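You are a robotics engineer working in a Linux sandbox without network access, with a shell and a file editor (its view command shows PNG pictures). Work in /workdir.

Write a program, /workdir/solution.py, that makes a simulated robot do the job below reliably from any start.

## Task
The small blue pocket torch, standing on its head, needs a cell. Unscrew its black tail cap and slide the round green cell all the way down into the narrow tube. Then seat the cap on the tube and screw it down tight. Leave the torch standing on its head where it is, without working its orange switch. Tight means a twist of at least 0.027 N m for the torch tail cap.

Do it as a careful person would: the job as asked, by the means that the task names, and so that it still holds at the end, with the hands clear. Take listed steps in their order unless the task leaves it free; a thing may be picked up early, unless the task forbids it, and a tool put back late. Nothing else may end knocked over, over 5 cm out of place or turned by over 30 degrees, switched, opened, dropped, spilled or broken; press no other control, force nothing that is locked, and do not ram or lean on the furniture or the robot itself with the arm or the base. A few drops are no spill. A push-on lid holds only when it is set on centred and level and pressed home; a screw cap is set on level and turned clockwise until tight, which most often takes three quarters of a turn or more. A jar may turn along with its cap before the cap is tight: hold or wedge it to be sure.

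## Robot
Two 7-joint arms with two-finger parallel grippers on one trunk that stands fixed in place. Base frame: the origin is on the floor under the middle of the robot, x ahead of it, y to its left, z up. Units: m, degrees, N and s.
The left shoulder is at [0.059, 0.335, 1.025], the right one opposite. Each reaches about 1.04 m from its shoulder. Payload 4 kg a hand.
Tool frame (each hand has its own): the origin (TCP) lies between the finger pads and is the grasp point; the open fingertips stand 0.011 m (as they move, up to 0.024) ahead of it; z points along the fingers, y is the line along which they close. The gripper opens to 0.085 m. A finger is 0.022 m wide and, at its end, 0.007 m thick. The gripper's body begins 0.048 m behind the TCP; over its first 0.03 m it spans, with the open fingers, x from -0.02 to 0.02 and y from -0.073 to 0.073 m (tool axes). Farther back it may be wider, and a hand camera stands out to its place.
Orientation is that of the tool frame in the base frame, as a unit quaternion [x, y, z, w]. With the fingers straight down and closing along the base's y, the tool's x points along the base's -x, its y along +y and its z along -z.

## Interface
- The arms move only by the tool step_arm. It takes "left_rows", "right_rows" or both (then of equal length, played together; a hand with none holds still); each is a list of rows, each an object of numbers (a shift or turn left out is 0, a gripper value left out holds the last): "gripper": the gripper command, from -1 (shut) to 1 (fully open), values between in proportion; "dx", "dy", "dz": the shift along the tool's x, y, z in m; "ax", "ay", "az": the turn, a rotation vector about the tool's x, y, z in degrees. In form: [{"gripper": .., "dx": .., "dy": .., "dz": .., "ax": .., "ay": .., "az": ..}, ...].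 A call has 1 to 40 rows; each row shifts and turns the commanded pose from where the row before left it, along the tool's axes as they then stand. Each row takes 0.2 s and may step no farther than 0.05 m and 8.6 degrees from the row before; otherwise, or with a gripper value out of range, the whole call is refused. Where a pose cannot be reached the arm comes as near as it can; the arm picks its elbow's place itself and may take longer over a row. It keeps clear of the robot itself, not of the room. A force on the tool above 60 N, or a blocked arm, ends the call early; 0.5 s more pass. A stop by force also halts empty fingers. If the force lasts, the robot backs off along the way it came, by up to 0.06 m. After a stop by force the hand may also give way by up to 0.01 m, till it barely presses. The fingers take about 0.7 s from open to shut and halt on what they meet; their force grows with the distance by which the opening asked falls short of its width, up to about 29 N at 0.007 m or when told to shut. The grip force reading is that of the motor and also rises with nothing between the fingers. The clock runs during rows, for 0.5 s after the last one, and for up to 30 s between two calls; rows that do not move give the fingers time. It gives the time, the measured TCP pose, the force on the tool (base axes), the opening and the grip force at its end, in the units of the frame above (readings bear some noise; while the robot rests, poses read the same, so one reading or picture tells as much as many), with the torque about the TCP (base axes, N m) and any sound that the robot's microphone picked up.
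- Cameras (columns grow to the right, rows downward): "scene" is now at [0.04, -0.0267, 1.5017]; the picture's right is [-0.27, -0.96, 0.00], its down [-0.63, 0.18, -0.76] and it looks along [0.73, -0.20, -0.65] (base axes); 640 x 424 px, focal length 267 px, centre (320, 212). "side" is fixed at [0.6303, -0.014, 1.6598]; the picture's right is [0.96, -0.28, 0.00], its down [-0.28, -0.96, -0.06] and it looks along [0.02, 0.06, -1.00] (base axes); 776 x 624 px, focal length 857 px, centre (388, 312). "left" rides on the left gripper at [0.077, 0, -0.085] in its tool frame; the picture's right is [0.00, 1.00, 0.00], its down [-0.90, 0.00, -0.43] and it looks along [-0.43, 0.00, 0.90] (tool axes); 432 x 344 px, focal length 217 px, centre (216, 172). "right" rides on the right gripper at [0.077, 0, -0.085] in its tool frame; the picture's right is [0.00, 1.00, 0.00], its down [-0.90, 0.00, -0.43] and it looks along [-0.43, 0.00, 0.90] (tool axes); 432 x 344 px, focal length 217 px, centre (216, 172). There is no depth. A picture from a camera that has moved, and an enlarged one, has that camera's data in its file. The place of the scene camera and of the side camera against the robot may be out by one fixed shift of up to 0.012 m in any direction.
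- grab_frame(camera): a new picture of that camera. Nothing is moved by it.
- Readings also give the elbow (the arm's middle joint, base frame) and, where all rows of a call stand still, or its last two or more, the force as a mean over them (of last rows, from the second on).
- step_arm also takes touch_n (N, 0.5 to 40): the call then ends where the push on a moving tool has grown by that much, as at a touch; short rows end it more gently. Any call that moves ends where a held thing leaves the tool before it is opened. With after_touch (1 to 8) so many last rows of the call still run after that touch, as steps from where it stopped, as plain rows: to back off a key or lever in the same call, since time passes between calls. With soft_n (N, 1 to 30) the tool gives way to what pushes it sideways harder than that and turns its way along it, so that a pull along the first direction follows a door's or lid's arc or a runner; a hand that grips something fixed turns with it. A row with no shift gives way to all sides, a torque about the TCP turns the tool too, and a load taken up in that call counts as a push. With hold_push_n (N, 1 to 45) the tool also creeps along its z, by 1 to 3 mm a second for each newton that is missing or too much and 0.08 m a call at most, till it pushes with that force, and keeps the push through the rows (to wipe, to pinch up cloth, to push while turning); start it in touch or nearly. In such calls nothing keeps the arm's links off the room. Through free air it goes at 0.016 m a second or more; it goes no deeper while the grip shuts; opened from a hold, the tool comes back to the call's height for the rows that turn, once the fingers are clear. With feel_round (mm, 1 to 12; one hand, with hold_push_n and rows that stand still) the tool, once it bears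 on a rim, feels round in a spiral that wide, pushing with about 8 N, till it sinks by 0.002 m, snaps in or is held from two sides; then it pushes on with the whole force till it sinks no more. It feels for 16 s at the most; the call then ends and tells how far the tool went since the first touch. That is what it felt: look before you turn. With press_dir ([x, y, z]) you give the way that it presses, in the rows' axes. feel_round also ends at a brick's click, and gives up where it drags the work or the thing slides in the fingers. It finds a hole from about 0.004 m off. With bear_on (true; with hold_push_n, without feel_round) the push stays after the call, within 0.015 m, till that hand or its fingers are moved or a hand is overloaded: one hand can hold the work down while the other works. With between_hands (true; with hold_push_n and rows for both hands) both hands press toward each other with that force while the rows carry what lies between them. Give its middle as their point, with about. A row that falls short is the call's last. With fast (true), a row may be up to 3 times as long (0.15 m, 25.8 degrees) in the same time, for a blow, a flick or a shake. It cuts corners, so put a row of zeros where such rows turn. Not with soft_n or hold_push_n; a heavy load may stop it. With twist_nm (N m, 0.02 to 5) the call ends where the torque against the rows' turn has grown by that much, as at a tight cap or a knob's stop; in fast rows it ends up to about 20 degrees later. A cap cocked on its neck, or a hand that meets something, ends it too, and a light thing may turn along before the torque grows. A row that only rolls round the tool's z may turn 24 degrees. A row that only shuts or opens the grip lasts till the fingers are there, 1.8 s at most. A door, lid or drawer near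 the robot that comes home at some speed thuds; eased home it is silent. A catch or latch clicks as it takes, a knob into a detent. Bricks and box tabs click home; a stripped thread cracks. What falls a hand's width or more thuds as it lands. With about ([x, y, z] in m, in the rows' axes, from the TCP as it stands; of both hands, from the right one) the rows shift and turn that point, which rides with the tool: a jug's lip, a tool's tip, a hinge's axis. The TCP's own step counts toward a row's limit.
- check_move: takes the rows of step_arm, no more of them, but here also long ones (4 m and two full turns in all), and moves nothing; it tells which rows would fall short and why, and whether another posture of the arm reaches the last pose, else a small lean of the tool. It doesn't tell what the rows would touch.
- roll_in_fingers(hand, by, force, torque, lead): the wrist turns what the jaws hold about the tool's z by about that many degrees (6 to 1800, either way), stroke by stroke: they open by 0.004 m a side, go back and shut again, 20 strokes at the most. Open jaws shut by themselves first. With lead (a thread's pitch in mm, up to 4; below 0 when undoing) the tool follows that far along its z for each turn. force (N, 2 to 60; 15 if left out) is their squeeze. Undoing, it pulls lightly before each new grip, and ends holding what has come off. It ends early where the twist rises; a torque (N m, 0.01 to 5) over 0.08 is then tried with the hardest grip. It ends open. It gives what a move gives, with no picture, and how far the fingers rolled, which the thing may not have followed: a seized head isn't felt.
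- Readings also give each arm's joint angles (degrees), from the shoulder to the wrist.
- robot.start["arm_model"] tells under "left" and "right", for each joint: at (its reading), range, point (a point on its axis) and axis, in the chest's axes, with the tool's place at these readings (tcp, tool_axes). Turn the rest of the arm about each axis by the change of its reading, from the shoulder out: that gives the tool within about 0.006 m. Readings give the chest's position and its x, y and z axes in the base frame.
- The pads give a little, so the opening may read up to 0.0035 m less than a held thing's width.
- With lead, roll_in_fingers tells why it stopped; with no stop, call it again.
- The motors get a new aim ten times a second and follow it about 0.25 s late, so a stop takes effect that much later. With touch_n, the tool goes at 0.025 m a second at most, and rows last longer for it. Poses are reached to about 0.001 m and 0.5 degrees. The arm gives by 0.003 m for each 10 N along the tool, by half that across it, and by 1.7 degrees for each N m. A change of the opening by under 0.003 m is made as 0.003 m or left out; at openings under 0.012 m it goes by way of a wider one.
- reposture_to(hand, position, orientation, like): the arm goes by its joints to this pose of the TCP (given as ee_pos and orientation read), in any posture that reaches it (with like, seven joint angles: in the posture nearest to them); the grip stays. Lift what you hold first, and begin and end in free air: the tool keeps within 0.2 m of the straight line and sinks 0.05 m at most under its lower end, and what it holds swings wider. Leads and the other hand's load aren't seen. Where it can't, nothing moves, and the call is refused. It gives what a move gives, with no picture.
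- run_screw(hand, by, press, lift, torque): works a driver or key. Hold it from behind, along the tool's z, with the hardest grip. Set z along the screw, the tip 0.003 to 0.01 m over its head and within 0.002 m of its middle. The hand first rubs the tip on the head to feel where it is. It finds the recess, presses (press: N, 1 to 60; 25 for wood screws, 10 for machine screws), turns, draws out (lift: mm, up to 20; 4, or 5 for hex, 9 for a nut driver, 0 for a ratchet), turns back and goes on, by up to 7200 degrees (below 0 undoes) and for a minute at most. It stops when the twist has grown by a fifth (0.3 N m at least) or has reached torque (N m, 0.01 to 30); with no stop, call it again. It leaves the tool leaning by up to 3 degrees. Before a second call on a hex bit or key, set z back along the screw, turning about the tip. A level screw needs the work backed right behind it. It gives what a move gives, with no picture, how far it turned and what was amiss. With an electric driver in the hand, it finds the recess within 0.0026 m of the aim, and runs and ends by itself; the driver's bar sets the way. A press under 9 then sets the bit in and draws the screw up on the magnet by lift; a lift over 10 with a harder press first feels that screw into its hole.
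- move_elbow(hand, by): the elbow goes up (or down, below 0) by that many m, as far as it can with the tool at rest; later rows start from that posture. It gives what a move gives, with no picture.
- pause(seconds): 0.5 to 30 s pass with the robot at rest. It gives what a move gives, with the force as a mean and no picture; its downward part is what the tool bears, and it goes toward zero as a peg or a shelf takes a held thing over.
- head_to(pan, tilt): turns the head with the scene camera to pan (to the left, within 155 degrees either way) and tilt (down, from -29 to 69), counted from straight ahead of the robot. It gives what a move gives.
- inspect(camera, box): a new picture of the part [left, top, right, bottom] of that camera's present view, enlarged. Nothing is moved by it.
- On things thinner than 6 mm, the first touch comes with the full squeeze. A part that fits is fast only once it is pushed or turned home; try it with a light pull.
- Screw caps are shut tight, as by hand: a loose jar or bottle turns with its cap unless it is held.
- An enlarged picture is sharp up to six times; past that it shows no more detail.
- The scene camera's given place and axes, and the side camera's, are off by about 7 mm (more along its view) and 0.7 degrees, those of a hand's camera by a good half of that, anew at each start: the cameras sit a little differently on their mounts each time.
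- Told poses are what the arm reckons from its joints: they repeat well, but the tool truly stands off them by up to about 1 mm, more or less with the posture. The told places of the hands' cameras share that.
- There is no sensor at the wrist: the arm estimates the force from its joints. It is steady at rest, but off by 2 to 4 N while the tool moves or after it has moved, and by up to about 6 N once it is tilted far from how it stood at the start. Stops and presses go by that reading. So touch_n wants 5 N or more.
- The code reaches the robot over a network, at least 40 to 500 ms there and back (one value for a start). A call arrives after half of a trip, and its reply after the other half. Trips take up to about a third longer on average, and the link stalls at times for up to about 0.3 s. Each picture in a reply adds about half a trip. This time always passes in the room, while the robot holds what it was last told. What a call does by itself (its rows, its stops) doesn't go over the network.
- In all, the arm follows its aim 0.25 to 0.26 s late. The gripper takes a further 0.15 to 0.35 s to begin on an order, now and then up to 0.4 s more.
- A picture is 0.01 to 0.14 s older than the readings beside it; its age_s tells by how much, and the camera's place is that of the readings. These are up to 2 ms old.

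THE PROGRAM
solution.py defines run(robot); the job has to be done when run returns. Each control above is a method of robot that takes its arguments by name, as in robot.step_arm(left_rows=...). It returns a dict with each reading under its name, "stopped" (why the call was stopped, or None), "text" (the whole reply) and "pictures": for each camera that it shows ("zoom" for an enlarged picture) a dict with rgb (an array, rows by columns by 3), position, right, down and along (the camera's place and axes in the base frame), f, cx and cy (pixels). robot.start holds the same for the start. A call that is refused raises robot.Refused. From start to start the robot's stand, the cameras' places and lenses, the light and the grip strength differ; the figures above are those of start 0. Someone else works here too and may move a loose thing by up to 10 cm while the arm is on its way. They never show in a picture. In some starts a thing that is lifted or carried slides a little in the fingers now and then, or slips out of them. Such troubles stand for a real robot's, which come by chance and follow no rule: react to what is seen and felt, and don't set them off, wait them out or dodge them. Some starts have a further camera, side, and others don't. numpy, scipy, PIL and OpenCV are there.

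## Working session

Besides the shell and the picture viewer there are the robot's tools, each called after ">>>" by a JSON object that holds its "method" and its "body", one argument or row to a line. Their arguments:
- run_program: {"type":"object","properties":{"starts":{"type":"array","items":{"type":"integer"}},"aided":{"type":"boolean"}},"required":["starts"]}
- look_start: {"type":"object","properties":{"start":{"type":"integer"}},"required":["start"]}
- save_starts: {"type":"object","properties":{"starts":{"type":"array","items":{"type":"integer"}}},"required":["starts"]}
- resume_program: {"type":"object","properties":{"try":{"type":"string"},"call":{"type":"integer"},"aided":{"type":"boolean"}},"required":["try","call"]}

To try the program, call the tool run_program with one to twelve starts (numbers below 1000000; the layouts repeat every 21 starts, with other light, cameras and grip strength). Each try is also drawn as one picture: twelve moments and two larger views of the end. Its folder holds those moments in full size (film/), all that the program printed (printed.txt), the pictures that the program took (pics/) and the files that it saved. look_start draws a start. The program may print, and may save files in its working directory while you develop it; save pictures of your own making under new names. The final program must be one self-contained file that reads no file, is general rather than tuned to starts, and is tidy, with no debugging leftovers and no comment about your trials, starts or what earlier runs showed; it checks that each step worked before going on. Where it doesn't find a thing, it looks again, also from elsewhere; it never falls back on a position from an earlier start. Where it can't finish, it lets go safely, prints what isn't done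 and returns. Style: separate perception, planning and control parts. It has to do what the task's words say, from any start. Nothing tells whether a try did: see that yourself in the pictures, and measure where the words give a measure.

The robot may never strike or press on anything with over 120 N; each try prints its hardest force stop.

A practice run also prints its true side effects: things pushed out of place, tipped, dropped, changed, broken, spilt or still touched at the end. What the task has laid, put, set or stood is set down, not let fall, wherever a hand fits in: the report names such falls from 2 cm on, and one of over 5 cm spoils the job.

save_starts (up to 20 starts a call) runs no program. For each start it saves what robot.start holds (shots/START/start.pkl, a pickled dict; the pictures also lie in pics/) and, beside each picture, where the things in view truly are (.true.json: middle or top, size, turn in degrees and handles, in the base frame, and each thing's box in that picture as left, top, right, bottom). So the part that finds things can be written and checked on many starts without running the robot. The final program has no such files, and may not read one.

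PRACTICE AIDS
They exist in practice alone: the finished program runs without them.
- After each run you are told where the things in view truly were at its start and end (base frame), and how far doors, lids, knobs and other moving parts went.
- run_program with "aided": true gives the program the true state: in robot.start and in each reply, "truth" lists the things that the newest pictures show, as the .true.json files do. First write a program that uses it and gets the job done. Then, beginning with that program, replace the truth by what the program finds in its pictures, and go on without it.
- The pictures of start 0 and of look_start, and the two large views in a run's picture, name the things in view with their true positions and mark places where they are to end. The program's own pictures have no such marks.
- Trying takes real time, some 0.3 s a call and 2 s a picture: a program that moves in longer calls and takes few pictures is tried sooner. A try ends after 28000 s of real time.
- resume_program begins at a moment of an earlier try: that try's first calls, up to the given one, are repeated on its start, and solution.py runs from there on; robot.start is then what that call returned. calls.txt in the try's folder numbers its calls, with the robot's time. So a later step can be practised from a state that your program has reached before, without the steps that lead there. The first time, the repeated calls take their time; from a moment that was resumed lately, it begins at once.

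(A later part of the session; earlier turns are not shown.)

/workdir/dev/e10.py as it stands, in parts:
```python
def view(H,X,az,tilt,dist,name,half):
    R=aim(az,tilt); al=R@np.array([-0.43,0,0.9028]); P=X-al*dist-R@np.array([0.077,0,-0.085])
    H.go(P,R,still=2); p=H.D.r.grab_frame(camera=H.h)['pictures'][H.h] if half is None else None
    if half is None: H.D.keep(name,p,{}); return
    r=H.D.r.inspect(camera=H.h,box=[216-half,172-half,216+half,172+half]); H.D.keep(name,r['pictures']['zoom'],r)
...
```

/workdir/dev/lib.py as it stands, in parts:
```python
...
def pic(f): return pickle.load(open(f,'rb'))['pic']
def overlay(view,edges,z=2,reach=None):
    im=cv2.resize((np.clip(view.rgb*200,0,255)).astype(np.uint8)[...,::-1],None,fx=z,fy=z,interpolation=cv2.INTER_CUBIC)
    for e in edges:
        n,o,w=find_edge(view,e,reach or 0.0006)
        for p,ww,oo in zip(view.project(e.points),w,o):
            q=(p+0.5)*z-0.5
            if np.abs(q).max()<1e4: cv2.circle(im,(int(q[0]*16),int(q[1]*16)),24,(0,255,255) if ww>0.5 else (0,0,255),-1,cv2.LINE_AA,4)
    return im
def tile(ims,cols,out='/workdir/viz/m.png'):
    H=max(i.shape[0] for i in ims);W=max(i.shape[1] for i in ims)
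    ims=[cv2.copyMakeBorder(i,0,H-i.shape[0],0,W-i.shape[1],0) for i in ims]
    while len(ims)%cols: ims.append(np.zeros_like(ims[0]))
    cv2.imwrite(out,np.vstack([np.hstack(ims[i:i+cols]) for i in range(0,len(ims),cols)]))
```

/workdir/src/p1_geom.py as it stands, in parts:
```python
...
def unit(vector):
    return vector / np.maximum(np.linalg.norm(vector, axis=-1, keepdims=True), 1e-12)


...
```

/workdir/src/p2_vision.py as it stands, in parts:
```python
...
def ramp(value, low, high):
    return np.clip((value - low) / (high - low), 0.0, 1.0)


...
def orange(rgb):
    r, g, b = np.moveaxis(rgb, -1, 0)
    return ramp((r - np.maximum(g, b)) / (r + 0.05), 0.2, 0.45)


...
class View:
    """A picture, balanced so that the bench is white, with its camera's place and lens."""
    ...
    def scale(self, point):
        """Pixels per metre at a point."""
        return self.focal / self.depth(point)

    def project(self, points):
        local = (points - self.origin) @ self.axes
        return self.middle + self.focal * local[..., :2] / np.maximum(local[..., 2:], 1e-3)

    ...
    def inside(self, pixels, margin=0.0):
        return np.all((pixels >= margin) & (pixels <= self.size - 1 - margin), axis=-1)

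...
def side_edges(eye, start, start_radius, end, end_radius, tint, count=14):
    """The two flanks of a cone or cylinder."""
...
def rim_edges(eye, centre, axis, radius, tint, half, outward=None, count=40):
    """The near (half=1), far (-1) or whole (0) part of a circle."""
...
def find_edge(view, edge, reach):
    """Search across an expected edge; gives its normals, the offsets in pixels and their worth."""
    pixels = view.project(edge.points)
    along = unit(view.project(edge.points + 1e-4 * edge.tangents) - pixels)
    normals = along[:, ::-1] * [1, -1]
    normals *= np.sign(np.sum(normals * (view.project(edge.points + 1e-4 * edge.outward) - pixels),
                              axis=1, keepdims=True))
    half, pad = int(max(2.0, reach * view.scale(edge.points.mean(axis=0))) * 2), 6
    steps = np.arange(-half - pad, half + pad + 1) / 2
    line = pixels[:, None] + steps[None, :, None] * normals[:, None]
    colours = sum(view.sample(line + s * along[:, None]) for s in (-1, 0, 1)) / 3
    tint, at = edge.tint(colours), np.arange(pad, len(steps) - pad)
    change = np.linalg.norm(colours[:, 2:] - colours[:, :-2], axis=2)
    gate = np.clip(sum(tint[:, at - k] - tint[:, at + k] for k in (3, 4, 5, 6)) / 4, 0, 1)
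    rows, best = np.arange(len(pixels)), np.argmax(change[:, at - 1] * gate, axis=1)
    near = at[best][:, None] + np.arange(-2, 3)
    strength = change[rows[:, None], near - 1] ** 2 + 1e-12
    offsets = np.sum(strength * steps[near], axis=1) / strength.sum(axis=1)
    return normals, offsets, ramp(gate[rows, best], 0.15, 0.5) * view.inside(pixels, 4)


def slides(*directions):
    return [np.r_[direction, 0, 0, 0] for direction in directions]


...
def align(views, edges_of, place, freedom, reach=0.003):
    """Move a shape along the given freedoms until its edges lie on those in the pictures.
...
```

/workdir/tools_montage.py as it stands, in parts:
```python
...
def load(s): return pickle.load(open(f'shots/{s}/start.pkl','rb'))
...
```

View /workdir/viz/m.png

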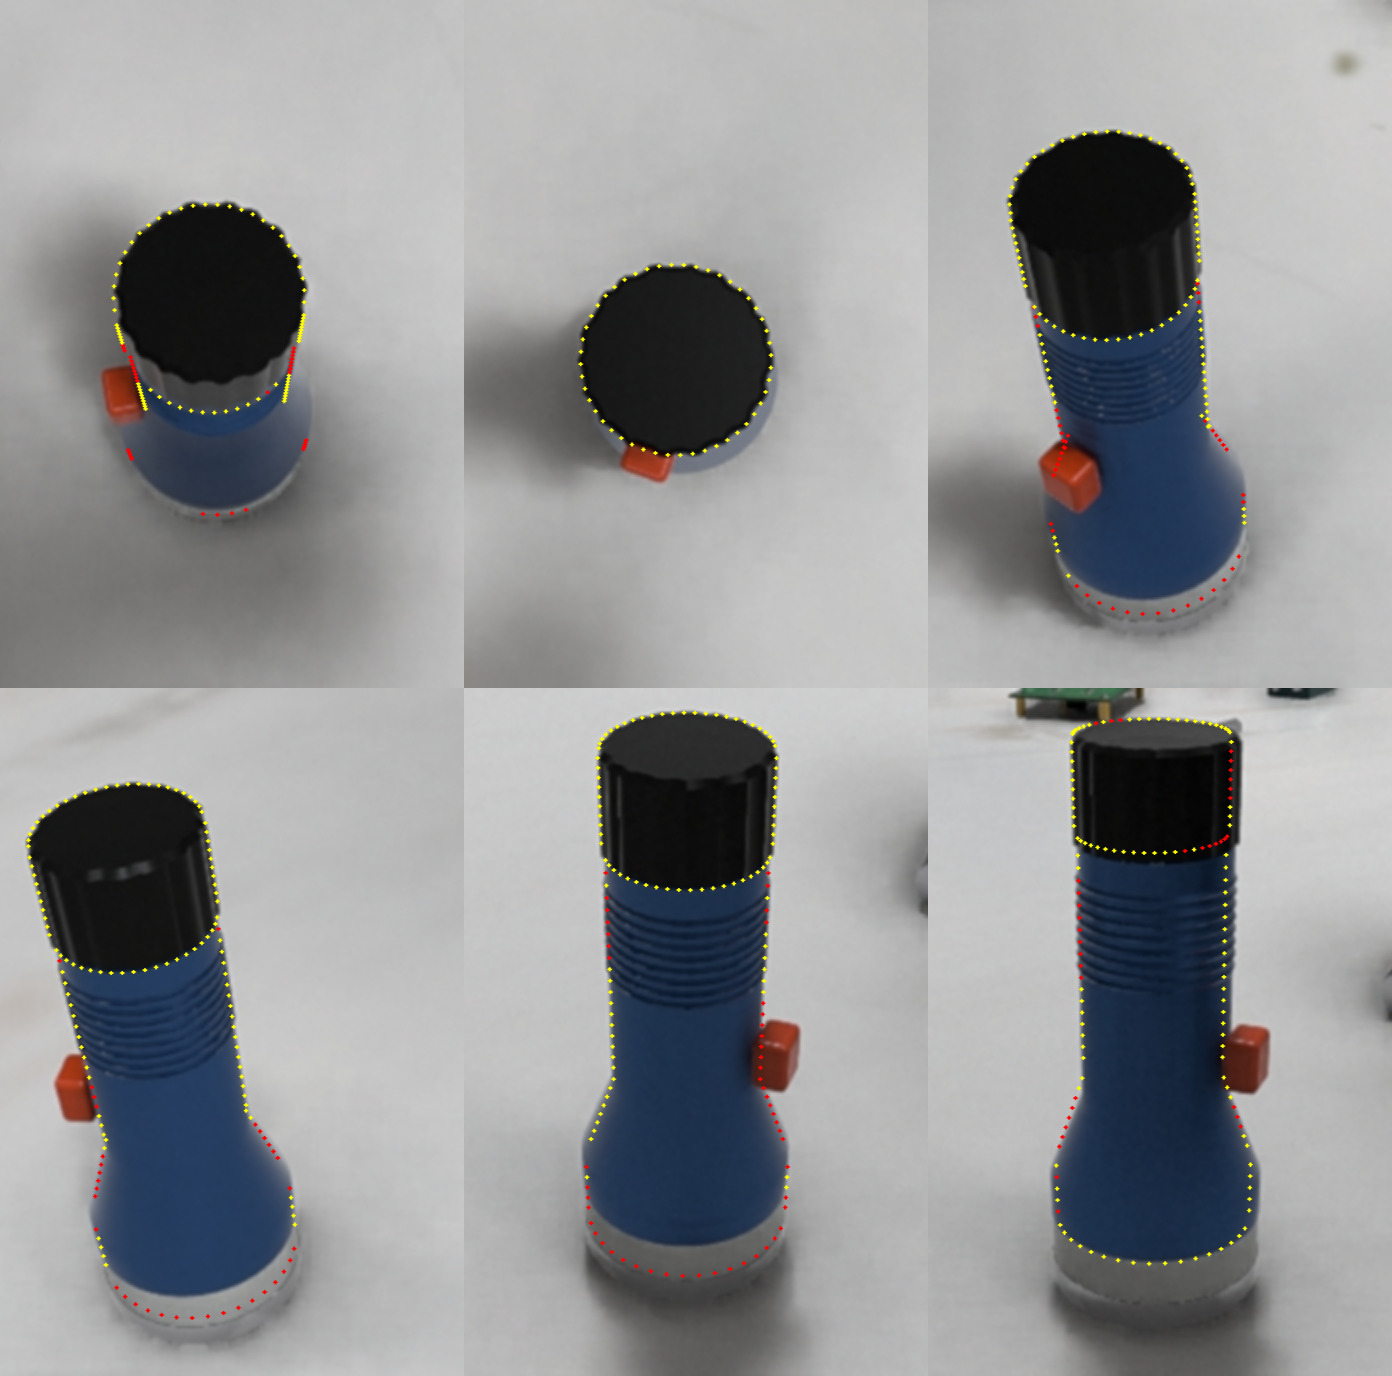

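```bash
cd /workdir; cat > dev/c2.py <<'E'
from lib import *
from scipy.optimize import least_squares
T={0:(0.73,0.1),1:(0.68,0.1),2:(0.73,0.05),4:(0.68,0.1),5:(0.73,0.05)}
names=dict(hb=11.5,rh=17.5,h1=19,h2=33,rb=11.6,rg=12.0,rc=12.5,ct=15.9,rt=12.1,cb=0,rbm=12.2,tip=11,ty=0,topx=10.3,topd=1.0,lowx=11)
K=list(names); x0=np.array([names[k] for k in K],float)
def torch(s,c,eye):
    m=lambda h:c+UP*(h/1000-0.076)
    E=rim_edges(eye,m(s['hb']),UP,s['rh']/1e3,blue,1,-UP)
    E+=side_edges(eye,m(s['hb']),s['rh']/1e3,m(s['h1']),s['rh']/1e3,blue,5)
    E+=side_edges(eye,m(s['h1']),s['rh']/1e3,m(s['h2']),s['rb']/1e3,blue,8)
    E+=side_edges(eye,m(s['h2']),s['rb']/1e3,m(51),s['rb']/1e3,blue,8)
    E+=side_edges(eye,m(52),s['rg']/1e3,m(75),s['rg']/1e3,blue,10)
    E+=side_edges(eye,m(76),s['rc']/1e3,m(91),s['rc']/1e3,black,10)
    E+=rim_edges(eye,m(76+s['ct']),UP,s['rt']/1e3,black,-1,count=48)
    E+=rim_edges(eye,m(76+s['cb']),UP,s['rbm']/1e3,black,1,-UP,count=48)
    return E
def fingers(s,P,R):
    E=[];n=12
    for g in (1,-1):
        y=g*(42.55+s['ty'])
        for a,b,o in (((-7,y,s['tip']),(7,y,s['tip']),(0,-g,0)),((s['topx'],y+g*1.2,s['tip']-s['topd']),(s['topx'],y+g*6,s['tip']-s['topd']),(1,0,0)),((-s['lowx'],y,s['tip']-6),(-s['lowx'],y,s['tip']-30),(0,-g,0))):
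            a,b=np.array(a)/1e3,np.array(b)/1e3
            E.append(Edge(P+np.linspace(a,b,n)@R.T,np.tile(R@unit(b-a),(n,1)),np.tile(R@np.array(o,float),(n,1)),grey_finger))
    return E
sets=[]
for k in T:
    for h in ('left','right'):
        V=[]
        for n in [f'{h}{i}' for i in range(5 if h=='right' else 4)]+[f'f_{h}']:
            p=pic(f'/workdir/runs/017_start{k}/{n}.pkl'); v=View(p); U,_,W=np.linalg.svd(v.axes@CAMERA_AXES.T); R=U@W; V.append((v,v.origin-R@CAMERA_PLACE,R,n[0]=='f'))
        sets.append((k,h,V))
def place(x,i):
    m=x[len(K)+9*i:len(K)+9*i+9]; k,h,V=sets[i]; s=dict(zip(K,x)); out=[]
    for v,P,R,f in V:
        v.origin=P+R@(CAMERA_PLACE+m[:3]/1e3); v.axes=R@Rotation.from_rotvec(np.radians(m[3:6])).as_matrix()@CAMERA_AXES
        out.append((v,fingers(s,P,R) if f else torch(s,np.array([*T[k],0.836])+m[6:]/1e3,EYE.setdefault(id(v),v.origin.copy()))))
    return out
x=np.r_[x0,np.zeros(9*len(sets))]; EYE={}
for reach in (0.008,0.005,0.003,0.0015,0.001,0.0007,0.0007):
    EYE.clear(); obs=[]
    for i in range(len(sets)):
        o=[]
        for v,E in place(x,i):
            for e in E:
                n,off,w=find_edge(v,e,reach); o.append((n,v.project(e.points)+n*off[:,None],w/v.scale(e.points)*1e3))
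        obs.append(o)
    def res(x,i):
        r=[];j=0
        for v,E in place(x,i):
            for e in E:
                n,t,w=obs[i][j];j+=1; r.append(np.sum((v.project(e.points)-t)*n,1)*w)
        return np.hstack(r)
    for it in range(3):
        H=np.zeros((len(x),)*2);g=np.zeros(len(x));allr=[]
        for i in range(len(sets)):
            r=res(x,i); idx=list(range(len(K)))+list(range(len(K)+9*i,len(K)+9*i+9)); J=[]
            for j in idx:
                y=x.copy();y[j]+=1e-3; rr=res(y,i); J.append((rr-r)/1e-3 if len(rr)==len(r) else r*0)
            J=np.array(J).T; w=1/(1+(r/(reach*350))**2)/0.5**2
            H[np.ix_(idx,idx)]+=J.T@(w[:,None]*J); g[idx]+=J.T@(w*r); allr.append(r)
        sig=np.r_[np.full(len(K),2.0 if reach<0.004 else 0.03),np.tile([3,3,3,.3,.3,.3,.7,.7,.7],len(sets))]; sig[K.index('topd')]=1e-3; sig[K.index('ty')]=0.05
        x-=np.linalg.solve(H+np.diag(sig**-2.),g+(x-np.r_[x0,np.zeros(9*len(sets))])/sig**2)
print({k:round(v,2) for k,v in zip(K,x)})
for i,(k,h,V) in enumerate(sets): print(k,h,x[len(K)+9*i:len(K)+9*i+9],np.median(abs(allr[i][allr[i]!=0])).round(3))
pickle.dump((x,K),open('/workdir/dev/cal.pkl','wb'))
tile([overlay(v,E,1) for i in (2,3) for v,E in place(x,i)],4)
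E
cd dev; time python c2.py
```

```text
Traceback (most recent call last):
  File "/workdir/dev/c2.py", line 56, in <module>
    r=res(x,i); idx=list(range(len(K)))+list(range(len(K)+9*i,len(K)+9*i+9)); J=[]
  File "/workdir/dev/c2.py", line 51, in res
    n,t,w=obs[i][j];j+=1; r.append(np.sum((v.project(e.points)-t)*n,1)*w)
                                           ~~~~~~~~~~~~~~~~~~~^~
ValueError: operands could not be broadcast together with shapes (14,2) (13,2) 

real	0m2.542s
user	0m2.567s
sys	0m0.120s
```

View /workdir/viz/m.png

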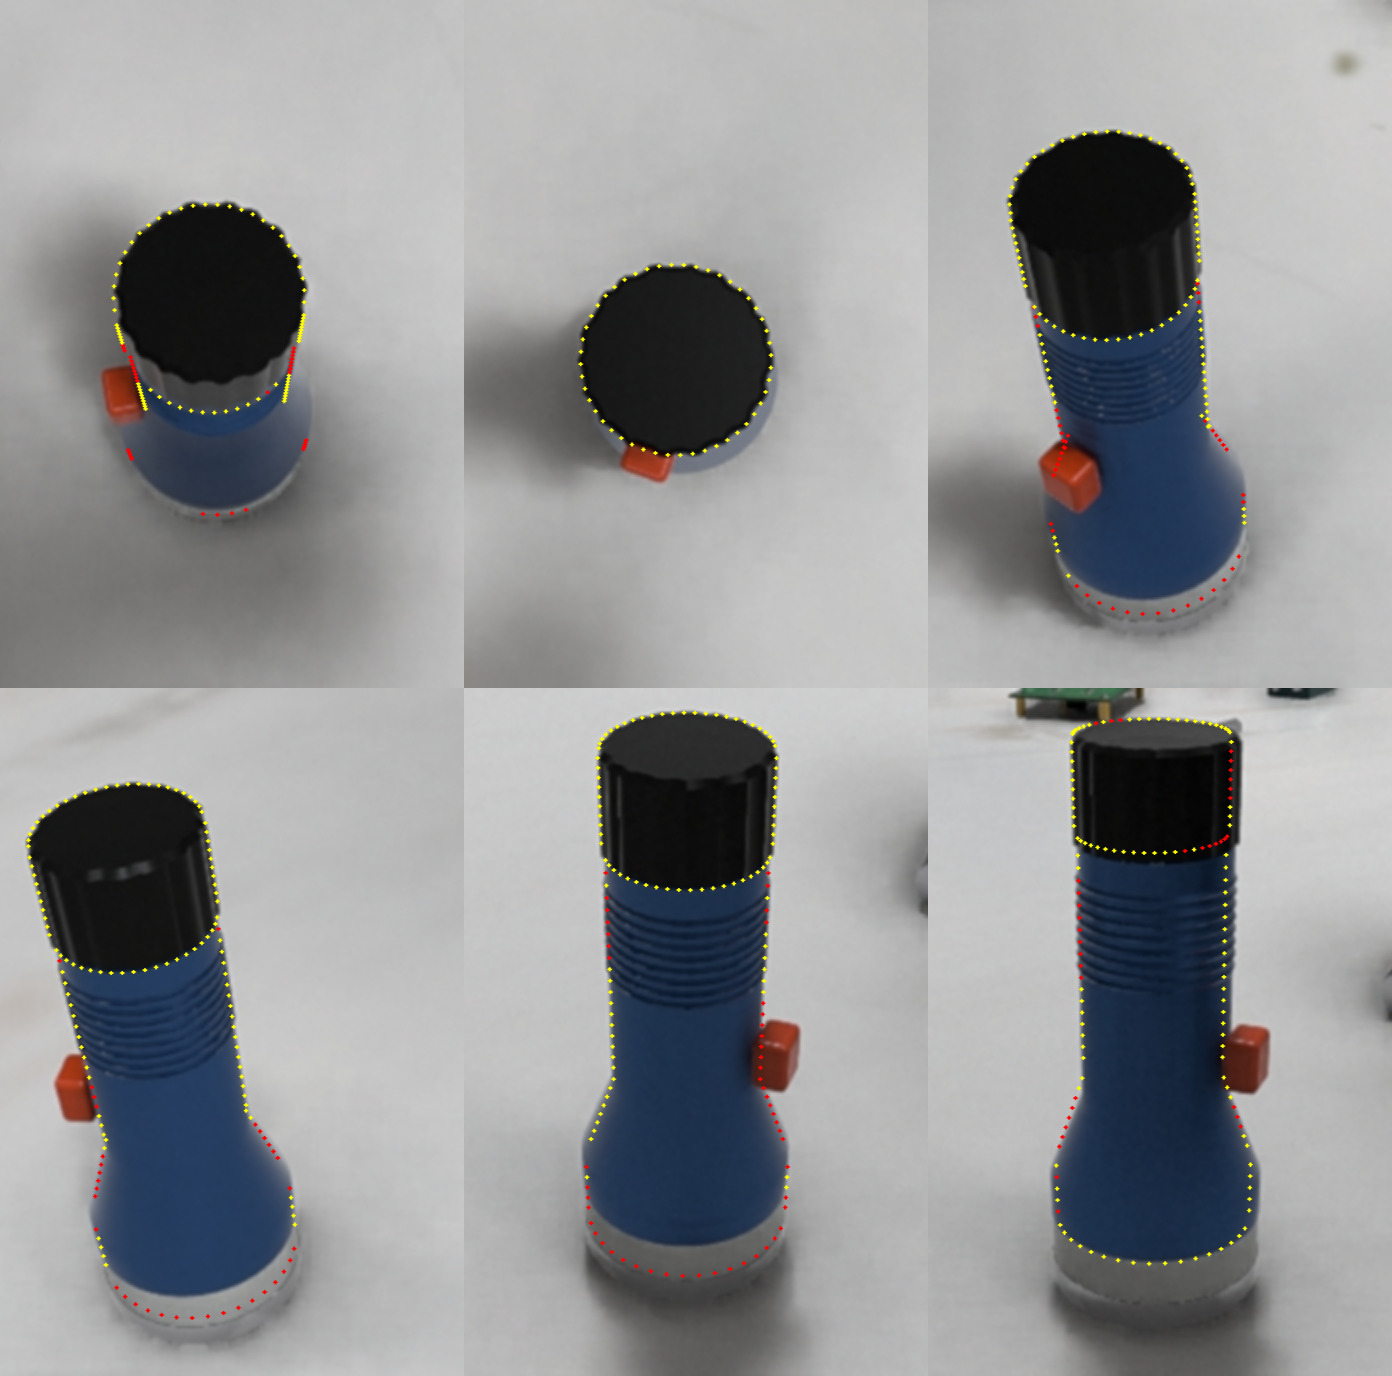

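```bash
cd /workdir/dev; python - <<'E'
s=open('c2.py').read()
s=s.replace("for reach in (0.008,0.005,0.003,0.0015,0.001,0.0007,0.0007):","for reach in (0.008,0.008,0.006,0.005,0.003,0.003,0.002,0.0015,0.001,0.001,0.0007,0.0007,0.0007):").replace("for it in range(3):","for it in range(1):").replace("y[j]+=1e-3; rr=res(y,i); J.append((rr-r)/1e-3","y[j]+=1e-6; rr=res(y,i); J.append((rr-r)/1e-6")
open('c2.py','w').write(s)
E
time python c2.py
```

```text
{'hb': np.float64(12.98), 'rh': np.float64(17.23), 'h1': np.float64(12.46), 'h2': np.float64(30.82), 'rb': np.float64(11.86), 'rg': np.float64(12.24), 'rc': np.float64(12.37), 'ct': np.float64(16.33), 'rt': np.float64(12.23), 'cb': np.float64(1.51), 'rbm': np.float64(12.93), 'tip': np.float64(9.55), 'ty': np.float64(0.0), 'topx': np.float64(10.02), 'topd': np.float64(1.0), 'lowx': np.float64(10.1)}
0 left [-1.41 -2.85  4.13 -0.01 -0.42 -0.09  0.44  0.66 -0.48] 0.087
0 right [ 1.13  0.3  -0.87  0.02  0.2   0.24  1.07 -0.37  0.24] 0.119
1 left [ 1.64  0.7   2.95 -0.37 -0.76 -0.23 -0.68  0.97  1.92] 0.135
1 right [ 2.53  2.38  0.41 -0.43  0.52  0.09  0.25 -0.75  0.  ] 0.116
2 left [-1.3   3.61 -2.23  0.28  0.33  0.56 -0.54 -1.1  -0.76] 0.151
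2 right [ 0.94 -1.26 -5.43  0.37  0.23  0.12  0.16  0.78  0.45] 0.127
4 left [ 1.19 -0.02  0.87  0.32 -0.17  0.2   0.84 -0.96 -0.46] 0.134
4 right [ 5.46 -2.72 -3.14  0.72 -0.11  0.21 -0.26 -1.34 -0.37] 0.142
5 left [ 4.76 -0.42 -6.82 -0.07 -0.08 -0.03  0.8  -0.12 -0.87] 0.105
5 right [-0.68 -3.84  3.78  0.67  0.05  0.17  1.09 -0.45 -0.33] 0.154
real	0m22.327s
user	0m22.366s
sys	0m0.149s
```

View /workdir/viz/m.png

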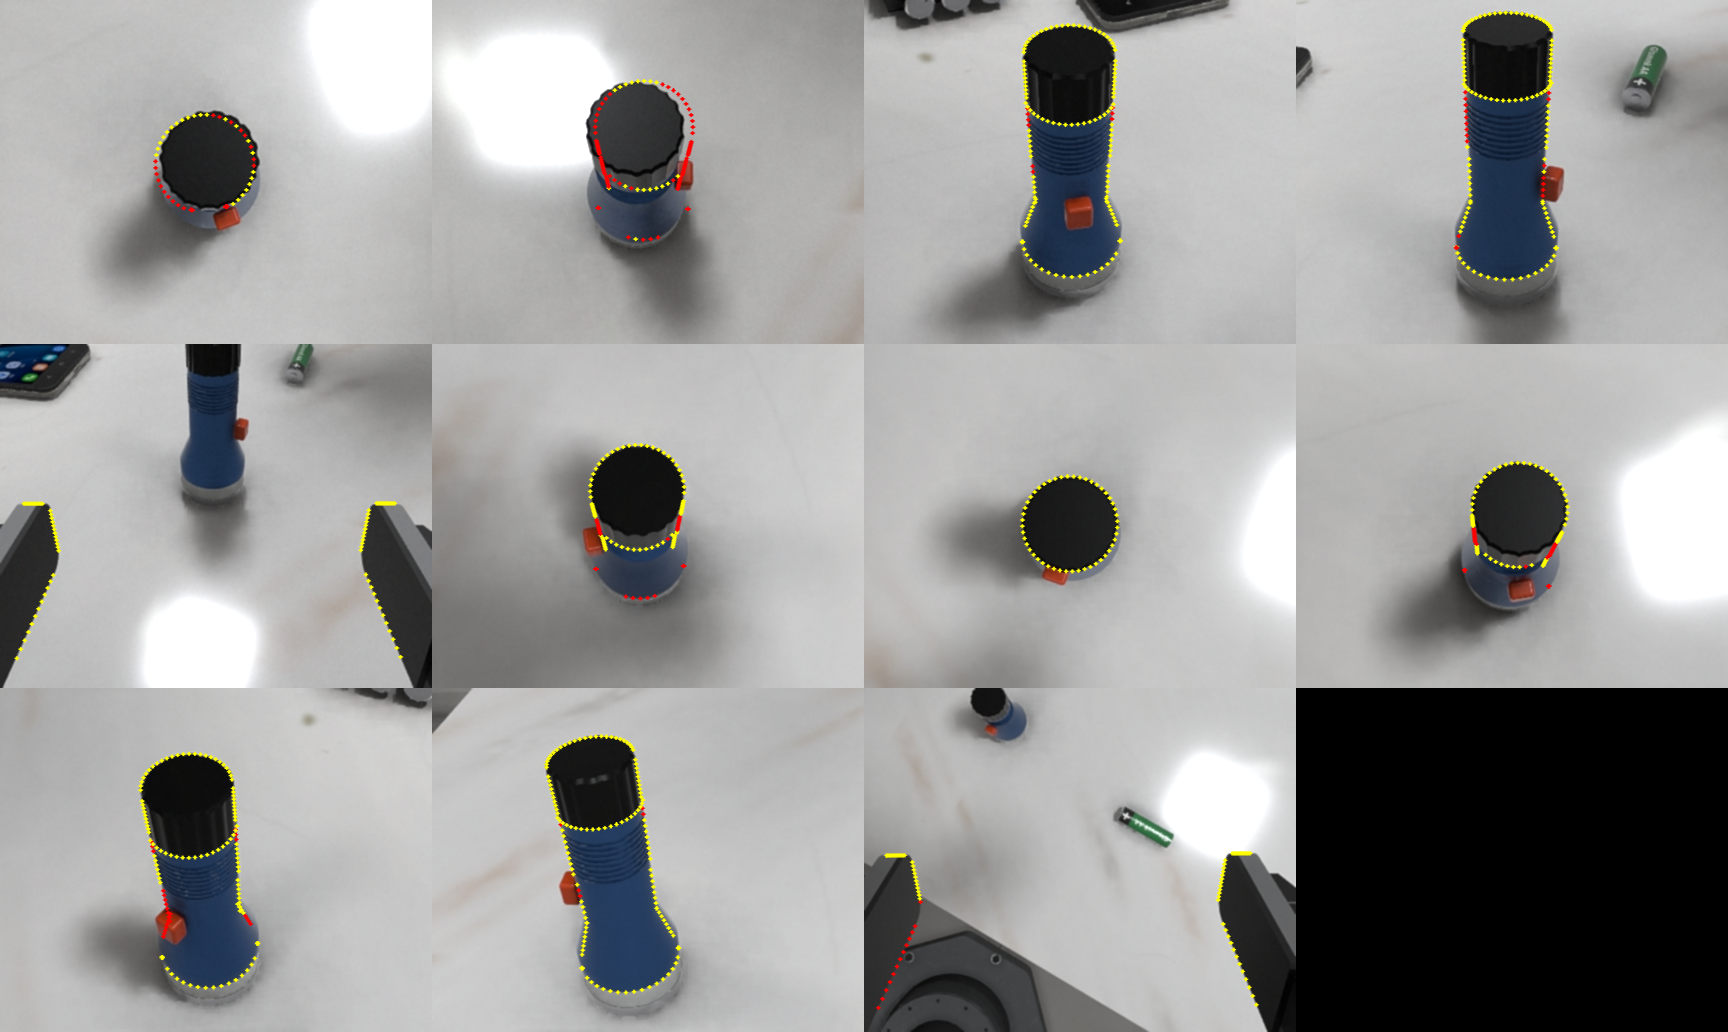

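```bash
cd /workdir/dev; cat > c3.py <<'E'
from lib import *
p=pic('/workdir/runs/017_start1/left4.pkl'); v=View(p)
L=v.rgb.min(-1); m=(L<0.55)&(orange(v.rgb)<0.3)
# distance from the two known ends, measured on the middle column
col=v.rgb[:,212:220].mean(1); g=np.linalg.norm(np.gradient(col,axis=0),axis=1)
print([ (i,round(g[i],2)) for i in range(2,342) if g[i]>0.02 and g[i]>=g[i-1] and g[i]>g[i+1]])
c=np.array([0.68,0.1,0.76]); d=v.origin-c; print(d*1000)
for y in range(30,310,8):
    row=L[y,150:285]; inside=np.where(row<(row[:6].mean()+0.15)/2)[0]
    if len(inside)==0: continue
    a,b=inside[0]+150-0.5,inside[-1]+150+0.5
    r=v.ray([(a+b)/2,y]); t=np.hypot(*d[:2])/np.hypot(*r[:2]); print(y,round((v.origin[2]+t*r[2]-0.76)*1000,1),round((b-a)/2/v.focal*t*1000,2),end=' | ')
cv2.imwrite('/workdir/viz/m.png',cv2.resize(np.clip(p['rgb'][:,140:300,::-1]*1.6,0,255).astype(np.uint8),None,fx=4,fy=4,interpolation=cv2.INTER_CUBIC))
E
python c3.py
```

```text
[(15, np.float32(0.51)), (23, np.float32(0.02)), (30, np.float32(0.16)), (35, np.float32(0.06)), (87, np.float32(0.13)), (104, np.float32(0.03)), (106, np.float32(0.03)), (110, np.float32(0.03)), (113, np.float32(0.02)), (124, np.float32(0.03)), (127, np.float32(0.04)), (130, np.float32(0.05)), (134, np.float32(0.05)), (137, np.float32(0.04)), (140, np.float32(0.03)), (144, np.float32(0.03)), (147, np.float32(0.03)), (153, np.float32(0.02)), (286, np.float32(0.18)), (308, np.float32(0.02)), (324, np.float32(0.02)), (328, np.float32(0.03))]
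[-68.3 190.4 133.9]
30 93.0 12.65 | 38 90.7 12.71 | 46 88.2 12.77 | 54 85.8 12.68 | 62 83.4 12.74 | 70 80.9 12.65 | 78 78.4 12.4 | 86 75.8 12.0 | 94 73.3 12.37 | 102 70.7 12.43 | 110 68.1 12.18 | 118 65.5 12.23 | 126 62.8 12.3 | 134 60.1 12.36 | 142 57.4 12.1 | 150 54.7 12.16 | 158 51.9 11.9 | 166 49.1 11.96 | 174 46.3 15.27 | 182 43.5 15.18 | 190 40.6 15.26 | 198 37.7 14.68 | 206 34.8 12.6 | 214 31.8 13.66 | 222 28.8 14.74 | 230 25.8 15.83 | 238 22.7 16.93 | 246 19.6 17.53 | 254 16.5 17.45 | 262 13.3 17.37 | 270 10.2 16.77 | 278 6.9 13.73 | 286 3.7 10.66 | 294 0.4 12.12 | 302 -3.0 17.85 | 
```

View /workdir/viz/m.png

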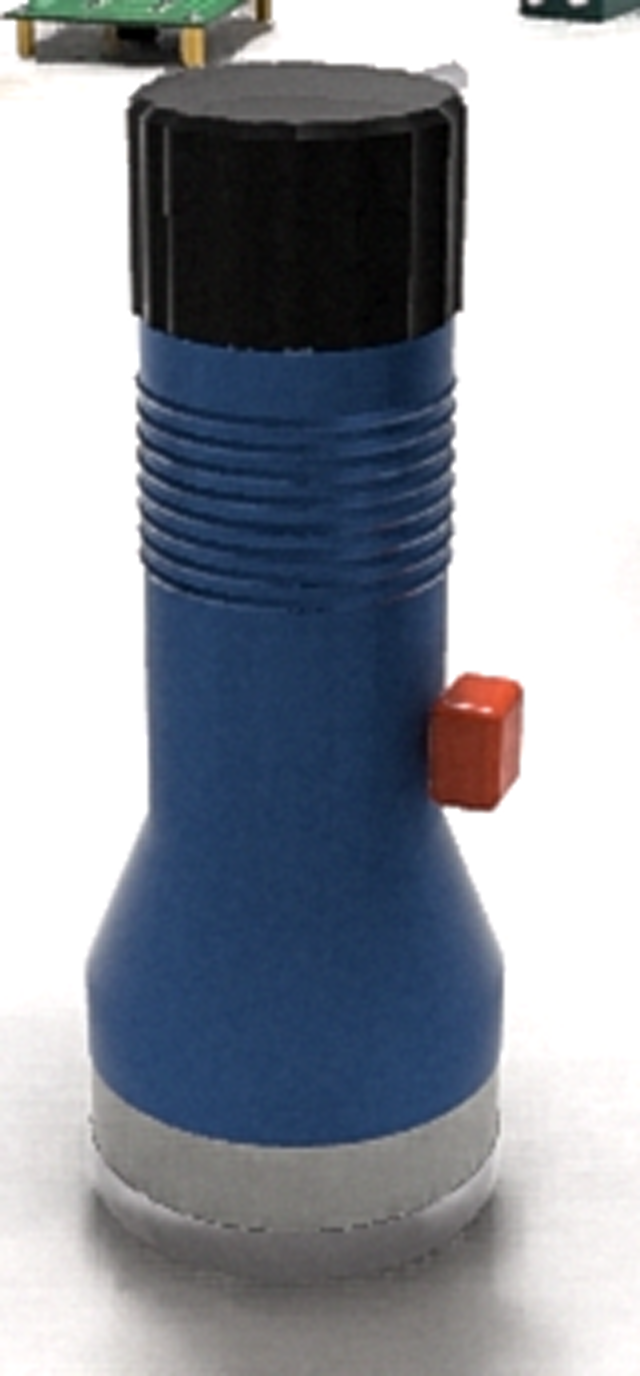

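```bash
cd /workdir/dev; python - <<'E'
s=open('c2.py').read()
s=s.replace("hb=11.5,rh=17.5,h1=19,h2=33,rb=11.6,rg=12.0,rc=12.5,ct=15.9,rt=12.1,cb=0,rbm=12.2,tip=11","hb=9.5,rh=17.4,h1=16.5,h2=33,rb=12,rg=12.3,rc=12.6,ct=15.9,rt=12.2,cb=0,rbm=12.5,tip=10.5")
s=s.replace("for reach in (0.008,0.008,0.006,0.005,0.003,0.003,0.002,0.0015,0.001,0.001,0.0007,0.0007,0.0007):","for rnd,reach in enumerate((0.01,0.01,0.005,0.003,0.006,0.006,0.004,0.004,0.003,0.003,0.002,0.002,0.0015,0.0015,0.001,0.001,0.001,0.001)):")
s=s.replace("w/v.scale(e.points)*1e3))","w/v.scale(e.points)*1e3*(rnd>3 or e.tint is grey_finger)))").replace("2.0 if reach<0.004 else 0.03","1.0 if rnd>7 else 0.01").replace("(reach*350)","(reach*500)").replace("sig[K.index('ty')]=0.05","sig[K.index('ty')]=0.05; sig[K.index('cb')]=0.01")
s=s.replace("round(v,2) for","round(float(v),2) for")
open('c2.py','w').write(s)
E
time python c2.py
```

```text
{'hb': 11.85, 'rh': 17.14, 'h1': 11.63, 'h2': 29.83, 'rb': 11.78, 'rg': 12.22, 'rc': 12.32, 'ct': 14.96, 'rt': 12.2, 'cb': 0.0, 'rbm': 12.74, 'tip': 10.31, 'ty': -0.0, 'topx': 9.67, 'topd': 1.0, 'lowx': 10.45}
0 left [-1.69 -2.86  4.98  0.   -0.48 -0.12  0.47  0.7   0.61] 0.093
0 right [ 0.79  0.3  -0.11  0.02  0.19  0.25  1.08 -0.37  1.42] 0.119
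1 left [ 1.36  0.45  3.95 -0.46 -0.87 -0.27 -0.7   0.8   2.76] 0.156
1 right [ 2.2   2.37  1.12 -0.44  0.53  0.1   0.31 -0.73  1.24] 0.12
2 left [-1.69  3.75 -1.6   0.31  0.35  0.6  -0.57 -1.03  0.42] 0.166
2 right [ 0.59 -1.27 -4.68  0.38  0.23  0.1   0.18  0.79  1.63] 0.132
4 left [ 0.84  0.04  1.7   0.33 -0.19  0.21  0.89 -1.01  0.64] 0.129
4 right [ 5.1  -2.73 -2.24  0.75 -0.16  0.15 -0.32 -1.31  0.63] 0.158
5 left [ 4.49 -0.47 -6.   -0.06 -0.12 -0.06  0.79 -0.08  0.3 ] 0.109
5 right [-0.95 -3.92  4.63  0.64 -0.    0.14  1.09 -0.45  0.74] 0.164
real	0m31.597s
user	0m31.516s
sys	0m0.240s
```

View /workdir/viz/m.png

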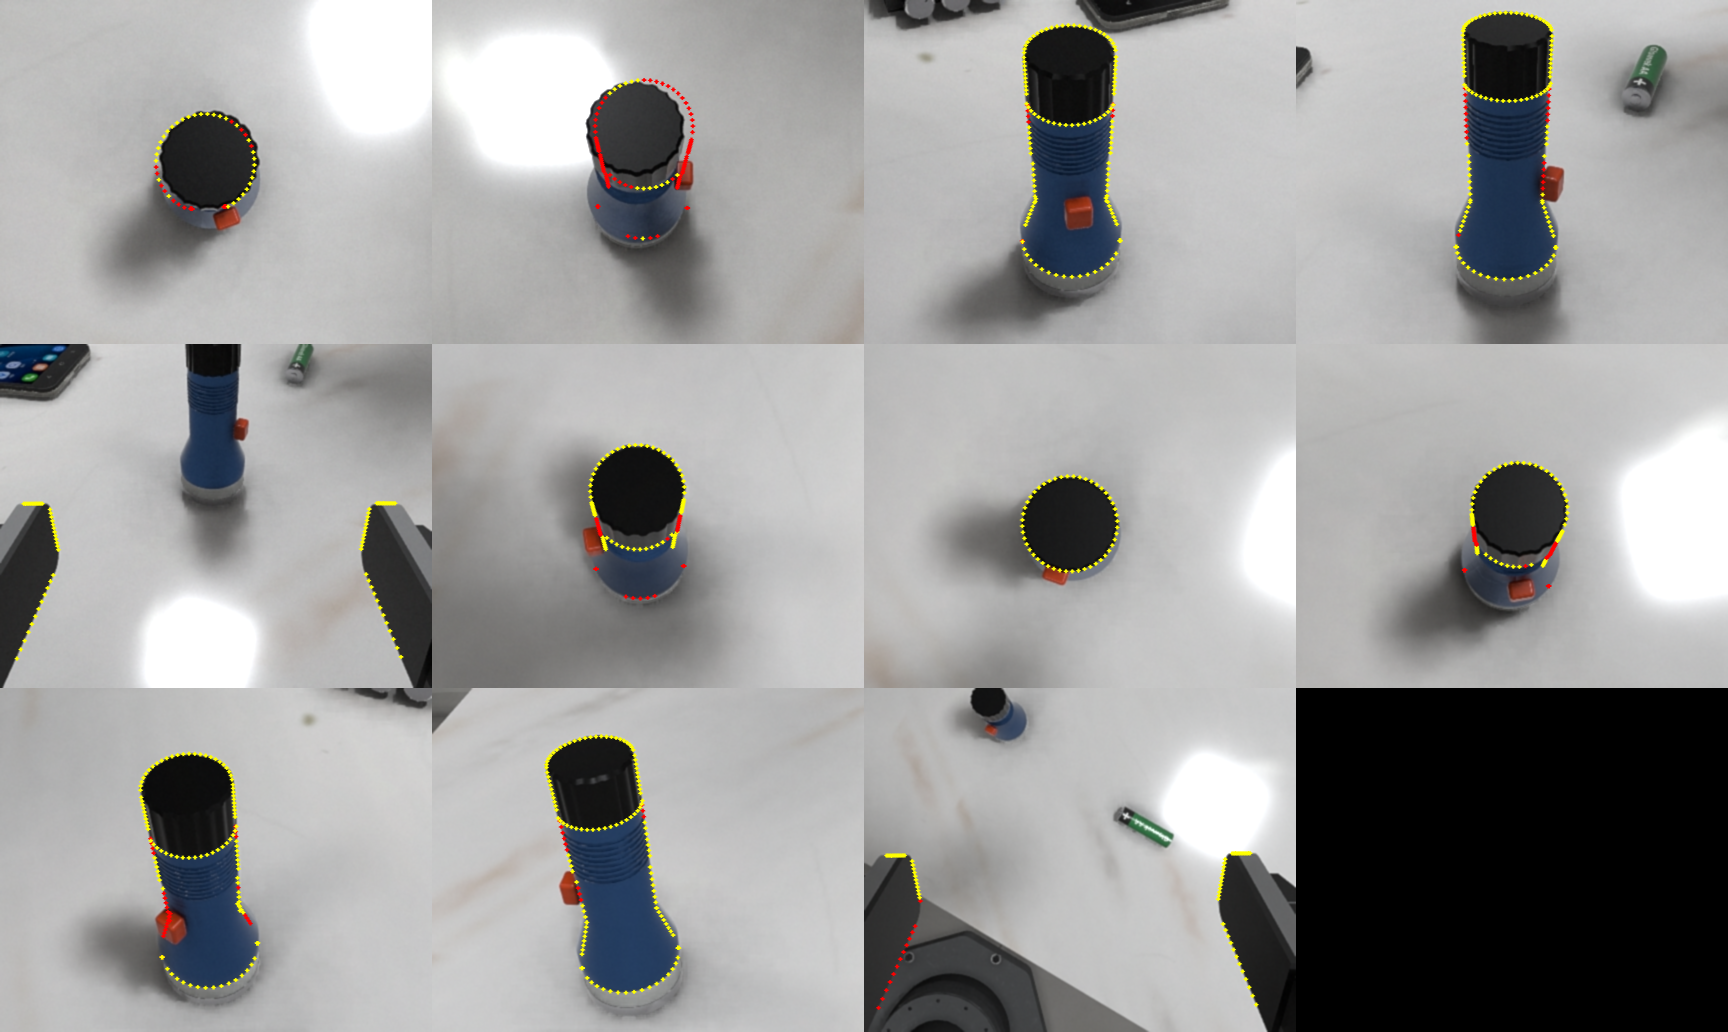

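```bash
cd /workdir/dev; cat >> c2.py <<'E'
s=dict(zip(K,x))
for i,(k,h,V) in enumerate(sets):
    out=[]
    for v,E in place(x,i)[:-1]:
        P0=Place(np.array([*T[k],0.836]),UP)
        P,q,_=align([v],lambda p,e:torch(s,p.centre,e),P0,ON_BENCH,0.005); out.append(f'{(P.centre-P0.centre)[:2]*1000} {q:.2f}')
    print(k,h,*out)
E
python c2.py | tail -10; python - <<'E'
import pickle
for k in (0,1):
  for n in ('left0','left1','left2','left3'):
    d=pickle.load(open(f'/workdir/runs/017_start{k}/{n}.pkl','rb')); print(k,n,d['pic'].get('age_s'),d['last']['left_ee_pos'],d['last']['left_joint angles'],d['last']['text'][-0:0])
E
cat /workdir/runs/017_start1/calls.txt | cut -c1-150 | tail -14
```

```text
0 left [0.5 0.6] 0.61 [0.62 0.6 ] 0.60 [1.07 0.62] 0.80 [ 0.65 -0.06] 0.78
0 right [ 0.99 -0.24] 0.60 [ 1.13 -0.49] 0.99 [ 1.6  -0.58] 0.58 [1.68 0.67] 0.75 [0.78 1.1 ] 0.79
1 left [-0.17 -0.48] 0.60 [1.72 0.47] 0.53 [2.69 0.45] 0.65 [ 1.04 -3.62] 0.46
1 right [ 0.3  -0.61] 0.60 [ 0.33 -0.72] 1.00 [ 0.51 -0.61] 0.63 [ 1.08 -0.04] 0.72 [-0.26  0.76] 0.86
2 left [-0.58 -0.53] 0.54 [-0.72 -1.21] 0.58 [-0.16 -1.34] 0.82 [-0.26 -1.43] 0.79
2 right [0.08 0.81] 0.61 [0.4  0.77] 1.00 [0.56 0.58] 0.64 [1.16 1.66] 0.77 [-0.25  3.16] 0.73
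4 left [ 0.88 -0.97] 0.60 [ 1.52 -1.47] 0.60 [ 1.64 -1.1 ] 0.83 [ 0.76 -1.65] 0.76
4 right [-0.66 -1.31] 0.62 [-0.29 -1.24] 1.00 [-0.22 -1.3 ] 0.64 [-0.06 -1.37] 0.70 [-0.51 -0.49] 0.87
5 left [ 0.89 -0.05] 0.61 [ 0.68 -0.1 ] 0.56 [ 1.03 -0.19] 0.85 [ 1.04 -0.43] 0.81
5 right [ 1.07 -0.48] 0.61 [ 0.89 -0.52] 0.99 [ 1.23 -0.57] 0.63 [ 1.07 -0.41] 0.66 [1.33 0.44] 0.78
0 left0 0.048 [0.6902, 0.1144, 0.9129] [22.8, 37.0, 7.0, 87.9, -11.2, 25.7, 10.5] 
0 left1 0.048 [0.7304, 0.1596, 0.9042] [-13.5, 65.4, -36.7, 44.1, -7.2, 73.2, 88.9] 
0 left2 0.039 [0.6302, 0.1172, 0.8613] [-7.3, 71.4, -53.2, 127.6, -18.6, -89.1, 47.2] 
0 left3 0.044 [0.6922, 0.2023, 0.8429] [-48.0, 114.3, -102.3, 78.5, 46.8, 46.6, 71.1] 
1 left0 0.041 [0.6409, 0.1143, 0.9125] [12.3, 32.8, -12.0, 97.5, 18.9, 21.0, -16.6] 
1 left1 0.053 [0.68, 0.1598, 0.9035] [-26.2, 69.6, -68.3, 60.9, 23.4, 65.9, 72.1] 
1 left2 0.028 [0.5808, 0.1175, 0.8616] [10.8, 60.1, -31.8, 135.5, -24.6, -90.7, 21.5] 
1 left3 0.047 [0.6428, 0.2026, 0.8423] [-23.0, 67.7, -7.3, 90.8, 96.6, -74.6, -22.8] 
19 27.7 s inspect
20 30.9 s step_arm
21 34.6 s step_arm
22 37.5 s step_arm
23 37.7 s inspect
24 41.2 s step_arm
25 41.4 s inspect
26 45.6 s step_arm
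27 45.8 s inspect
28 49.3 s step_arm
29 49.5 s inspect
30 49.9 s inspect
31 51.8 s step_arm
32 52.0 s inspect
```

```bash
cd /workdir/dev; cat > c4.py <<'E'
from lib import *
for k in (0,1,2,4,5):
  for n in ('f_right','f_left'):
    p=pic(f'/workdir/runs/017_start{k}/{n}.pkl'); im=p['rgb'].astype(float).mean(-1)
    # profile across the top edge of the right-hand fingertip
    m=im[120:200,330:420]<90; ys,xs=np.where(m); y0=ys.min(); x=int(np.median(xs[ys<y0+3]))+330; y0+=120
    print(k,n,np.round(im[y0-6:y0+6,x-3:x+4].mean(1)).astype(int))
p=pic('/workdir/runs/017_start1/left4.pkl'); print(p['rgb'][160:164,170:184].mean(0).astype(int).T)
E
python c4.py
```

```text
0 f_right [195 195 193 192 194 208  90  77  78  74  67  65]
0 f_left [132 132 133 133 136 139  78  36  37  38  37  36]
1 f_right [243 241 238 241 243 152  73  56  53  50  45  40]
1 f_left [160 159 159 160 164 168  93  39  39  42  41  40]
2 f_right [224 222 221 223 215 153  91  81  82  78  72  68]
2 f_left [154 154 153 155 162 119  41  39  42  42  40  39]
4 f_right [193 190 190 189 192 199  70  85  79  79  73  69]
4 f_left [152 152 152 153 157 157  41  39  40  41  41  39]
5 f_right [183 183 184 186 173 102  42  37  34  33  32  32]
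5 f_left [134 133 133 132 133 152  41  34  38  38  37  37]
[[176 175 177 175 178 183  95  56  47  41  36  30  29  28]
 [173 172 174 173 176 182  97  61  57  53  48  44  42  42]
 [173 173 173 174 177 185 104  74  72  71  68  65  64  65]]
```

```bash
cd /workdir; python - <<'E'
s=open('src/p2_vision.py').read()
a=s.index("    rows, best = np.arange(len(pixels))"); b=s.index("def slides")
s=s[:a]+'''    best = np.argmax(change[:, at - 1] * gate, axis=1)
    offsets, worth = steps[at[best]], ramp(gate[np.arange(len(best)), best], 0.15, 0.5)
    for _ in range(3):
        pull = change ** 2 * np.exp(-(steps[1:-1] - offsets[:, None]) ** 2 / 2) + 1e-15
        offsets = pull @ steps[1:-1] / pull.sum(axis=1)
    return normals, offsets, worth * view.inside(pixels, 4)


'''+s[b:]
open('src/p2_vision.py','w').write(s)
s=open('dev/c2.py').read()
s=s.replace("    for h in ('left','right'):\n        V=[]","    for h in ('left','right'):\n        if (k,h) in ((1,'left'),): continue\n        V=[]")
s=s.replace("sig[K.index('ty')]=0.05; sig[K.index('cb')]=0.01","sig[K.index('h1')]=0.01; sig[K.index('ct')]=0.01").replace("h1=16.5","h1=15")
s=s.replace("[.7,.7,.7]","").replace("for i in (2,3)","for i in (3,4)")
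open('dev/c2.py','w').write(s)
E
cd dev; python c2.py
```

```text
{'hb': 12.61, 'rh': 17.28, 'h1': 15.0, 'h2': 31.11, 'rb': 11.92, 'rg': 12.27, 'rc': 12.35, 'ct': 15.9, 'rt': 12.25, 'cb': 1.12, 'rbm': 12.93, 'tip': 10.32, 'ty': 0.26, 'topx': 9.67, 'topd': 1.0, 'lowx': 10.55}
0 left [-1.2  -2.89  4.59 -0.01 -0.56 -0.12  0.46  0.7  -0.26] 0.09
0 right [ 1.32  0.18 -0.56 -0.02  0.11  0.21  1.1  -0.41  0.59] 0.117
1 right [ 2.73  2.32  0.68 -0.47  0.45  0.09  0.34 -0.76  0.4 ] 0.114
2 left [-1.19  3.73 -2.11  0.3   0.28  0.6  -0.6  -1.05 -0.39] 0.165
2 right [ 1.07 -1.34 -5.17  0.34  0.17  0.1   0.22  0.73  0.79] 0.127
4 left [ 1.35  0.01  1.21  0.31 -0.25  0.2   0.87 -1.04 -0.14] 0.135
4 right [ 5.66 -2.83 -2.7   0.72 -0.25  0.14 -0.3  -1.34 -0.21] 0.154
5 left [ 5.02 -0.56 -6.5  -0.09 -0.19 -0.09  0.78 -0.09 -0.52] 0.108
5 right [-0.47 -4.09  4.19  0.6  -0.08  0.1   1.09 -0.49 -0.05] 0.153
0 left [0.46 0.58] 0.61 [0.61 0.85] 0.60 [0.24 0.8 ] 0.78 [0.25 1.02] 0.83
0 right [ 0.99 -0.42] 0.64 [ 1.13 -0.55] 0.99 [ 1.42 -0.56] 0.61 [1.25 0.01] 0.73 [1.05 0.12] 0.85
1 right [ 0.28 -0.81] 0.61 [ 0.36 -0.78] 1.00 [ 0.37 -0.64] 0.63 [ 0.58 -0.65] 0.69 [ 0.14 -0.28] 0.87
2 left [-0.65 -0.59] 0.54 [-0.81 -0.97] 0.60 [-0.96 -1.22] 0.81 [-0.72 -0.4 ] 0.85
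2 right [0.06 0.55] 0.61 [0.4 0.7] 1.00 [0.34 0.62] 0.68 [0.52 1.06] 0.77 [0.08 1.82] 0.88
4 left [ 0.82 -1.01] 0.60 [ 1.45 -1.24] 0.64 [ 0.88 -0.97] 0.80 [ 0.41 -0.73] 0.79
4 right [-0.7  -1.48] 0.63 [-0.27 -1.27] 1.00 [-0.32 -1.3 ] 0.66 [-0.46 -1.83] 0.67 [-0.17 -1.38] 0.89
5 left [ 0.82 -0.06] 0.61 [0.62 0.11] 0.64 [ 0.24 -0.06] 0.82 [0.62 0.63] 0.84
5 right [ 0.98 -0.73] 0.61 [ 0.89 -0.55] 0.98 [ 1.04 -0.5 ] 0.67 [ 0.9  -0.37] 0.66 [ 1.29 -0.52] 0.74
```

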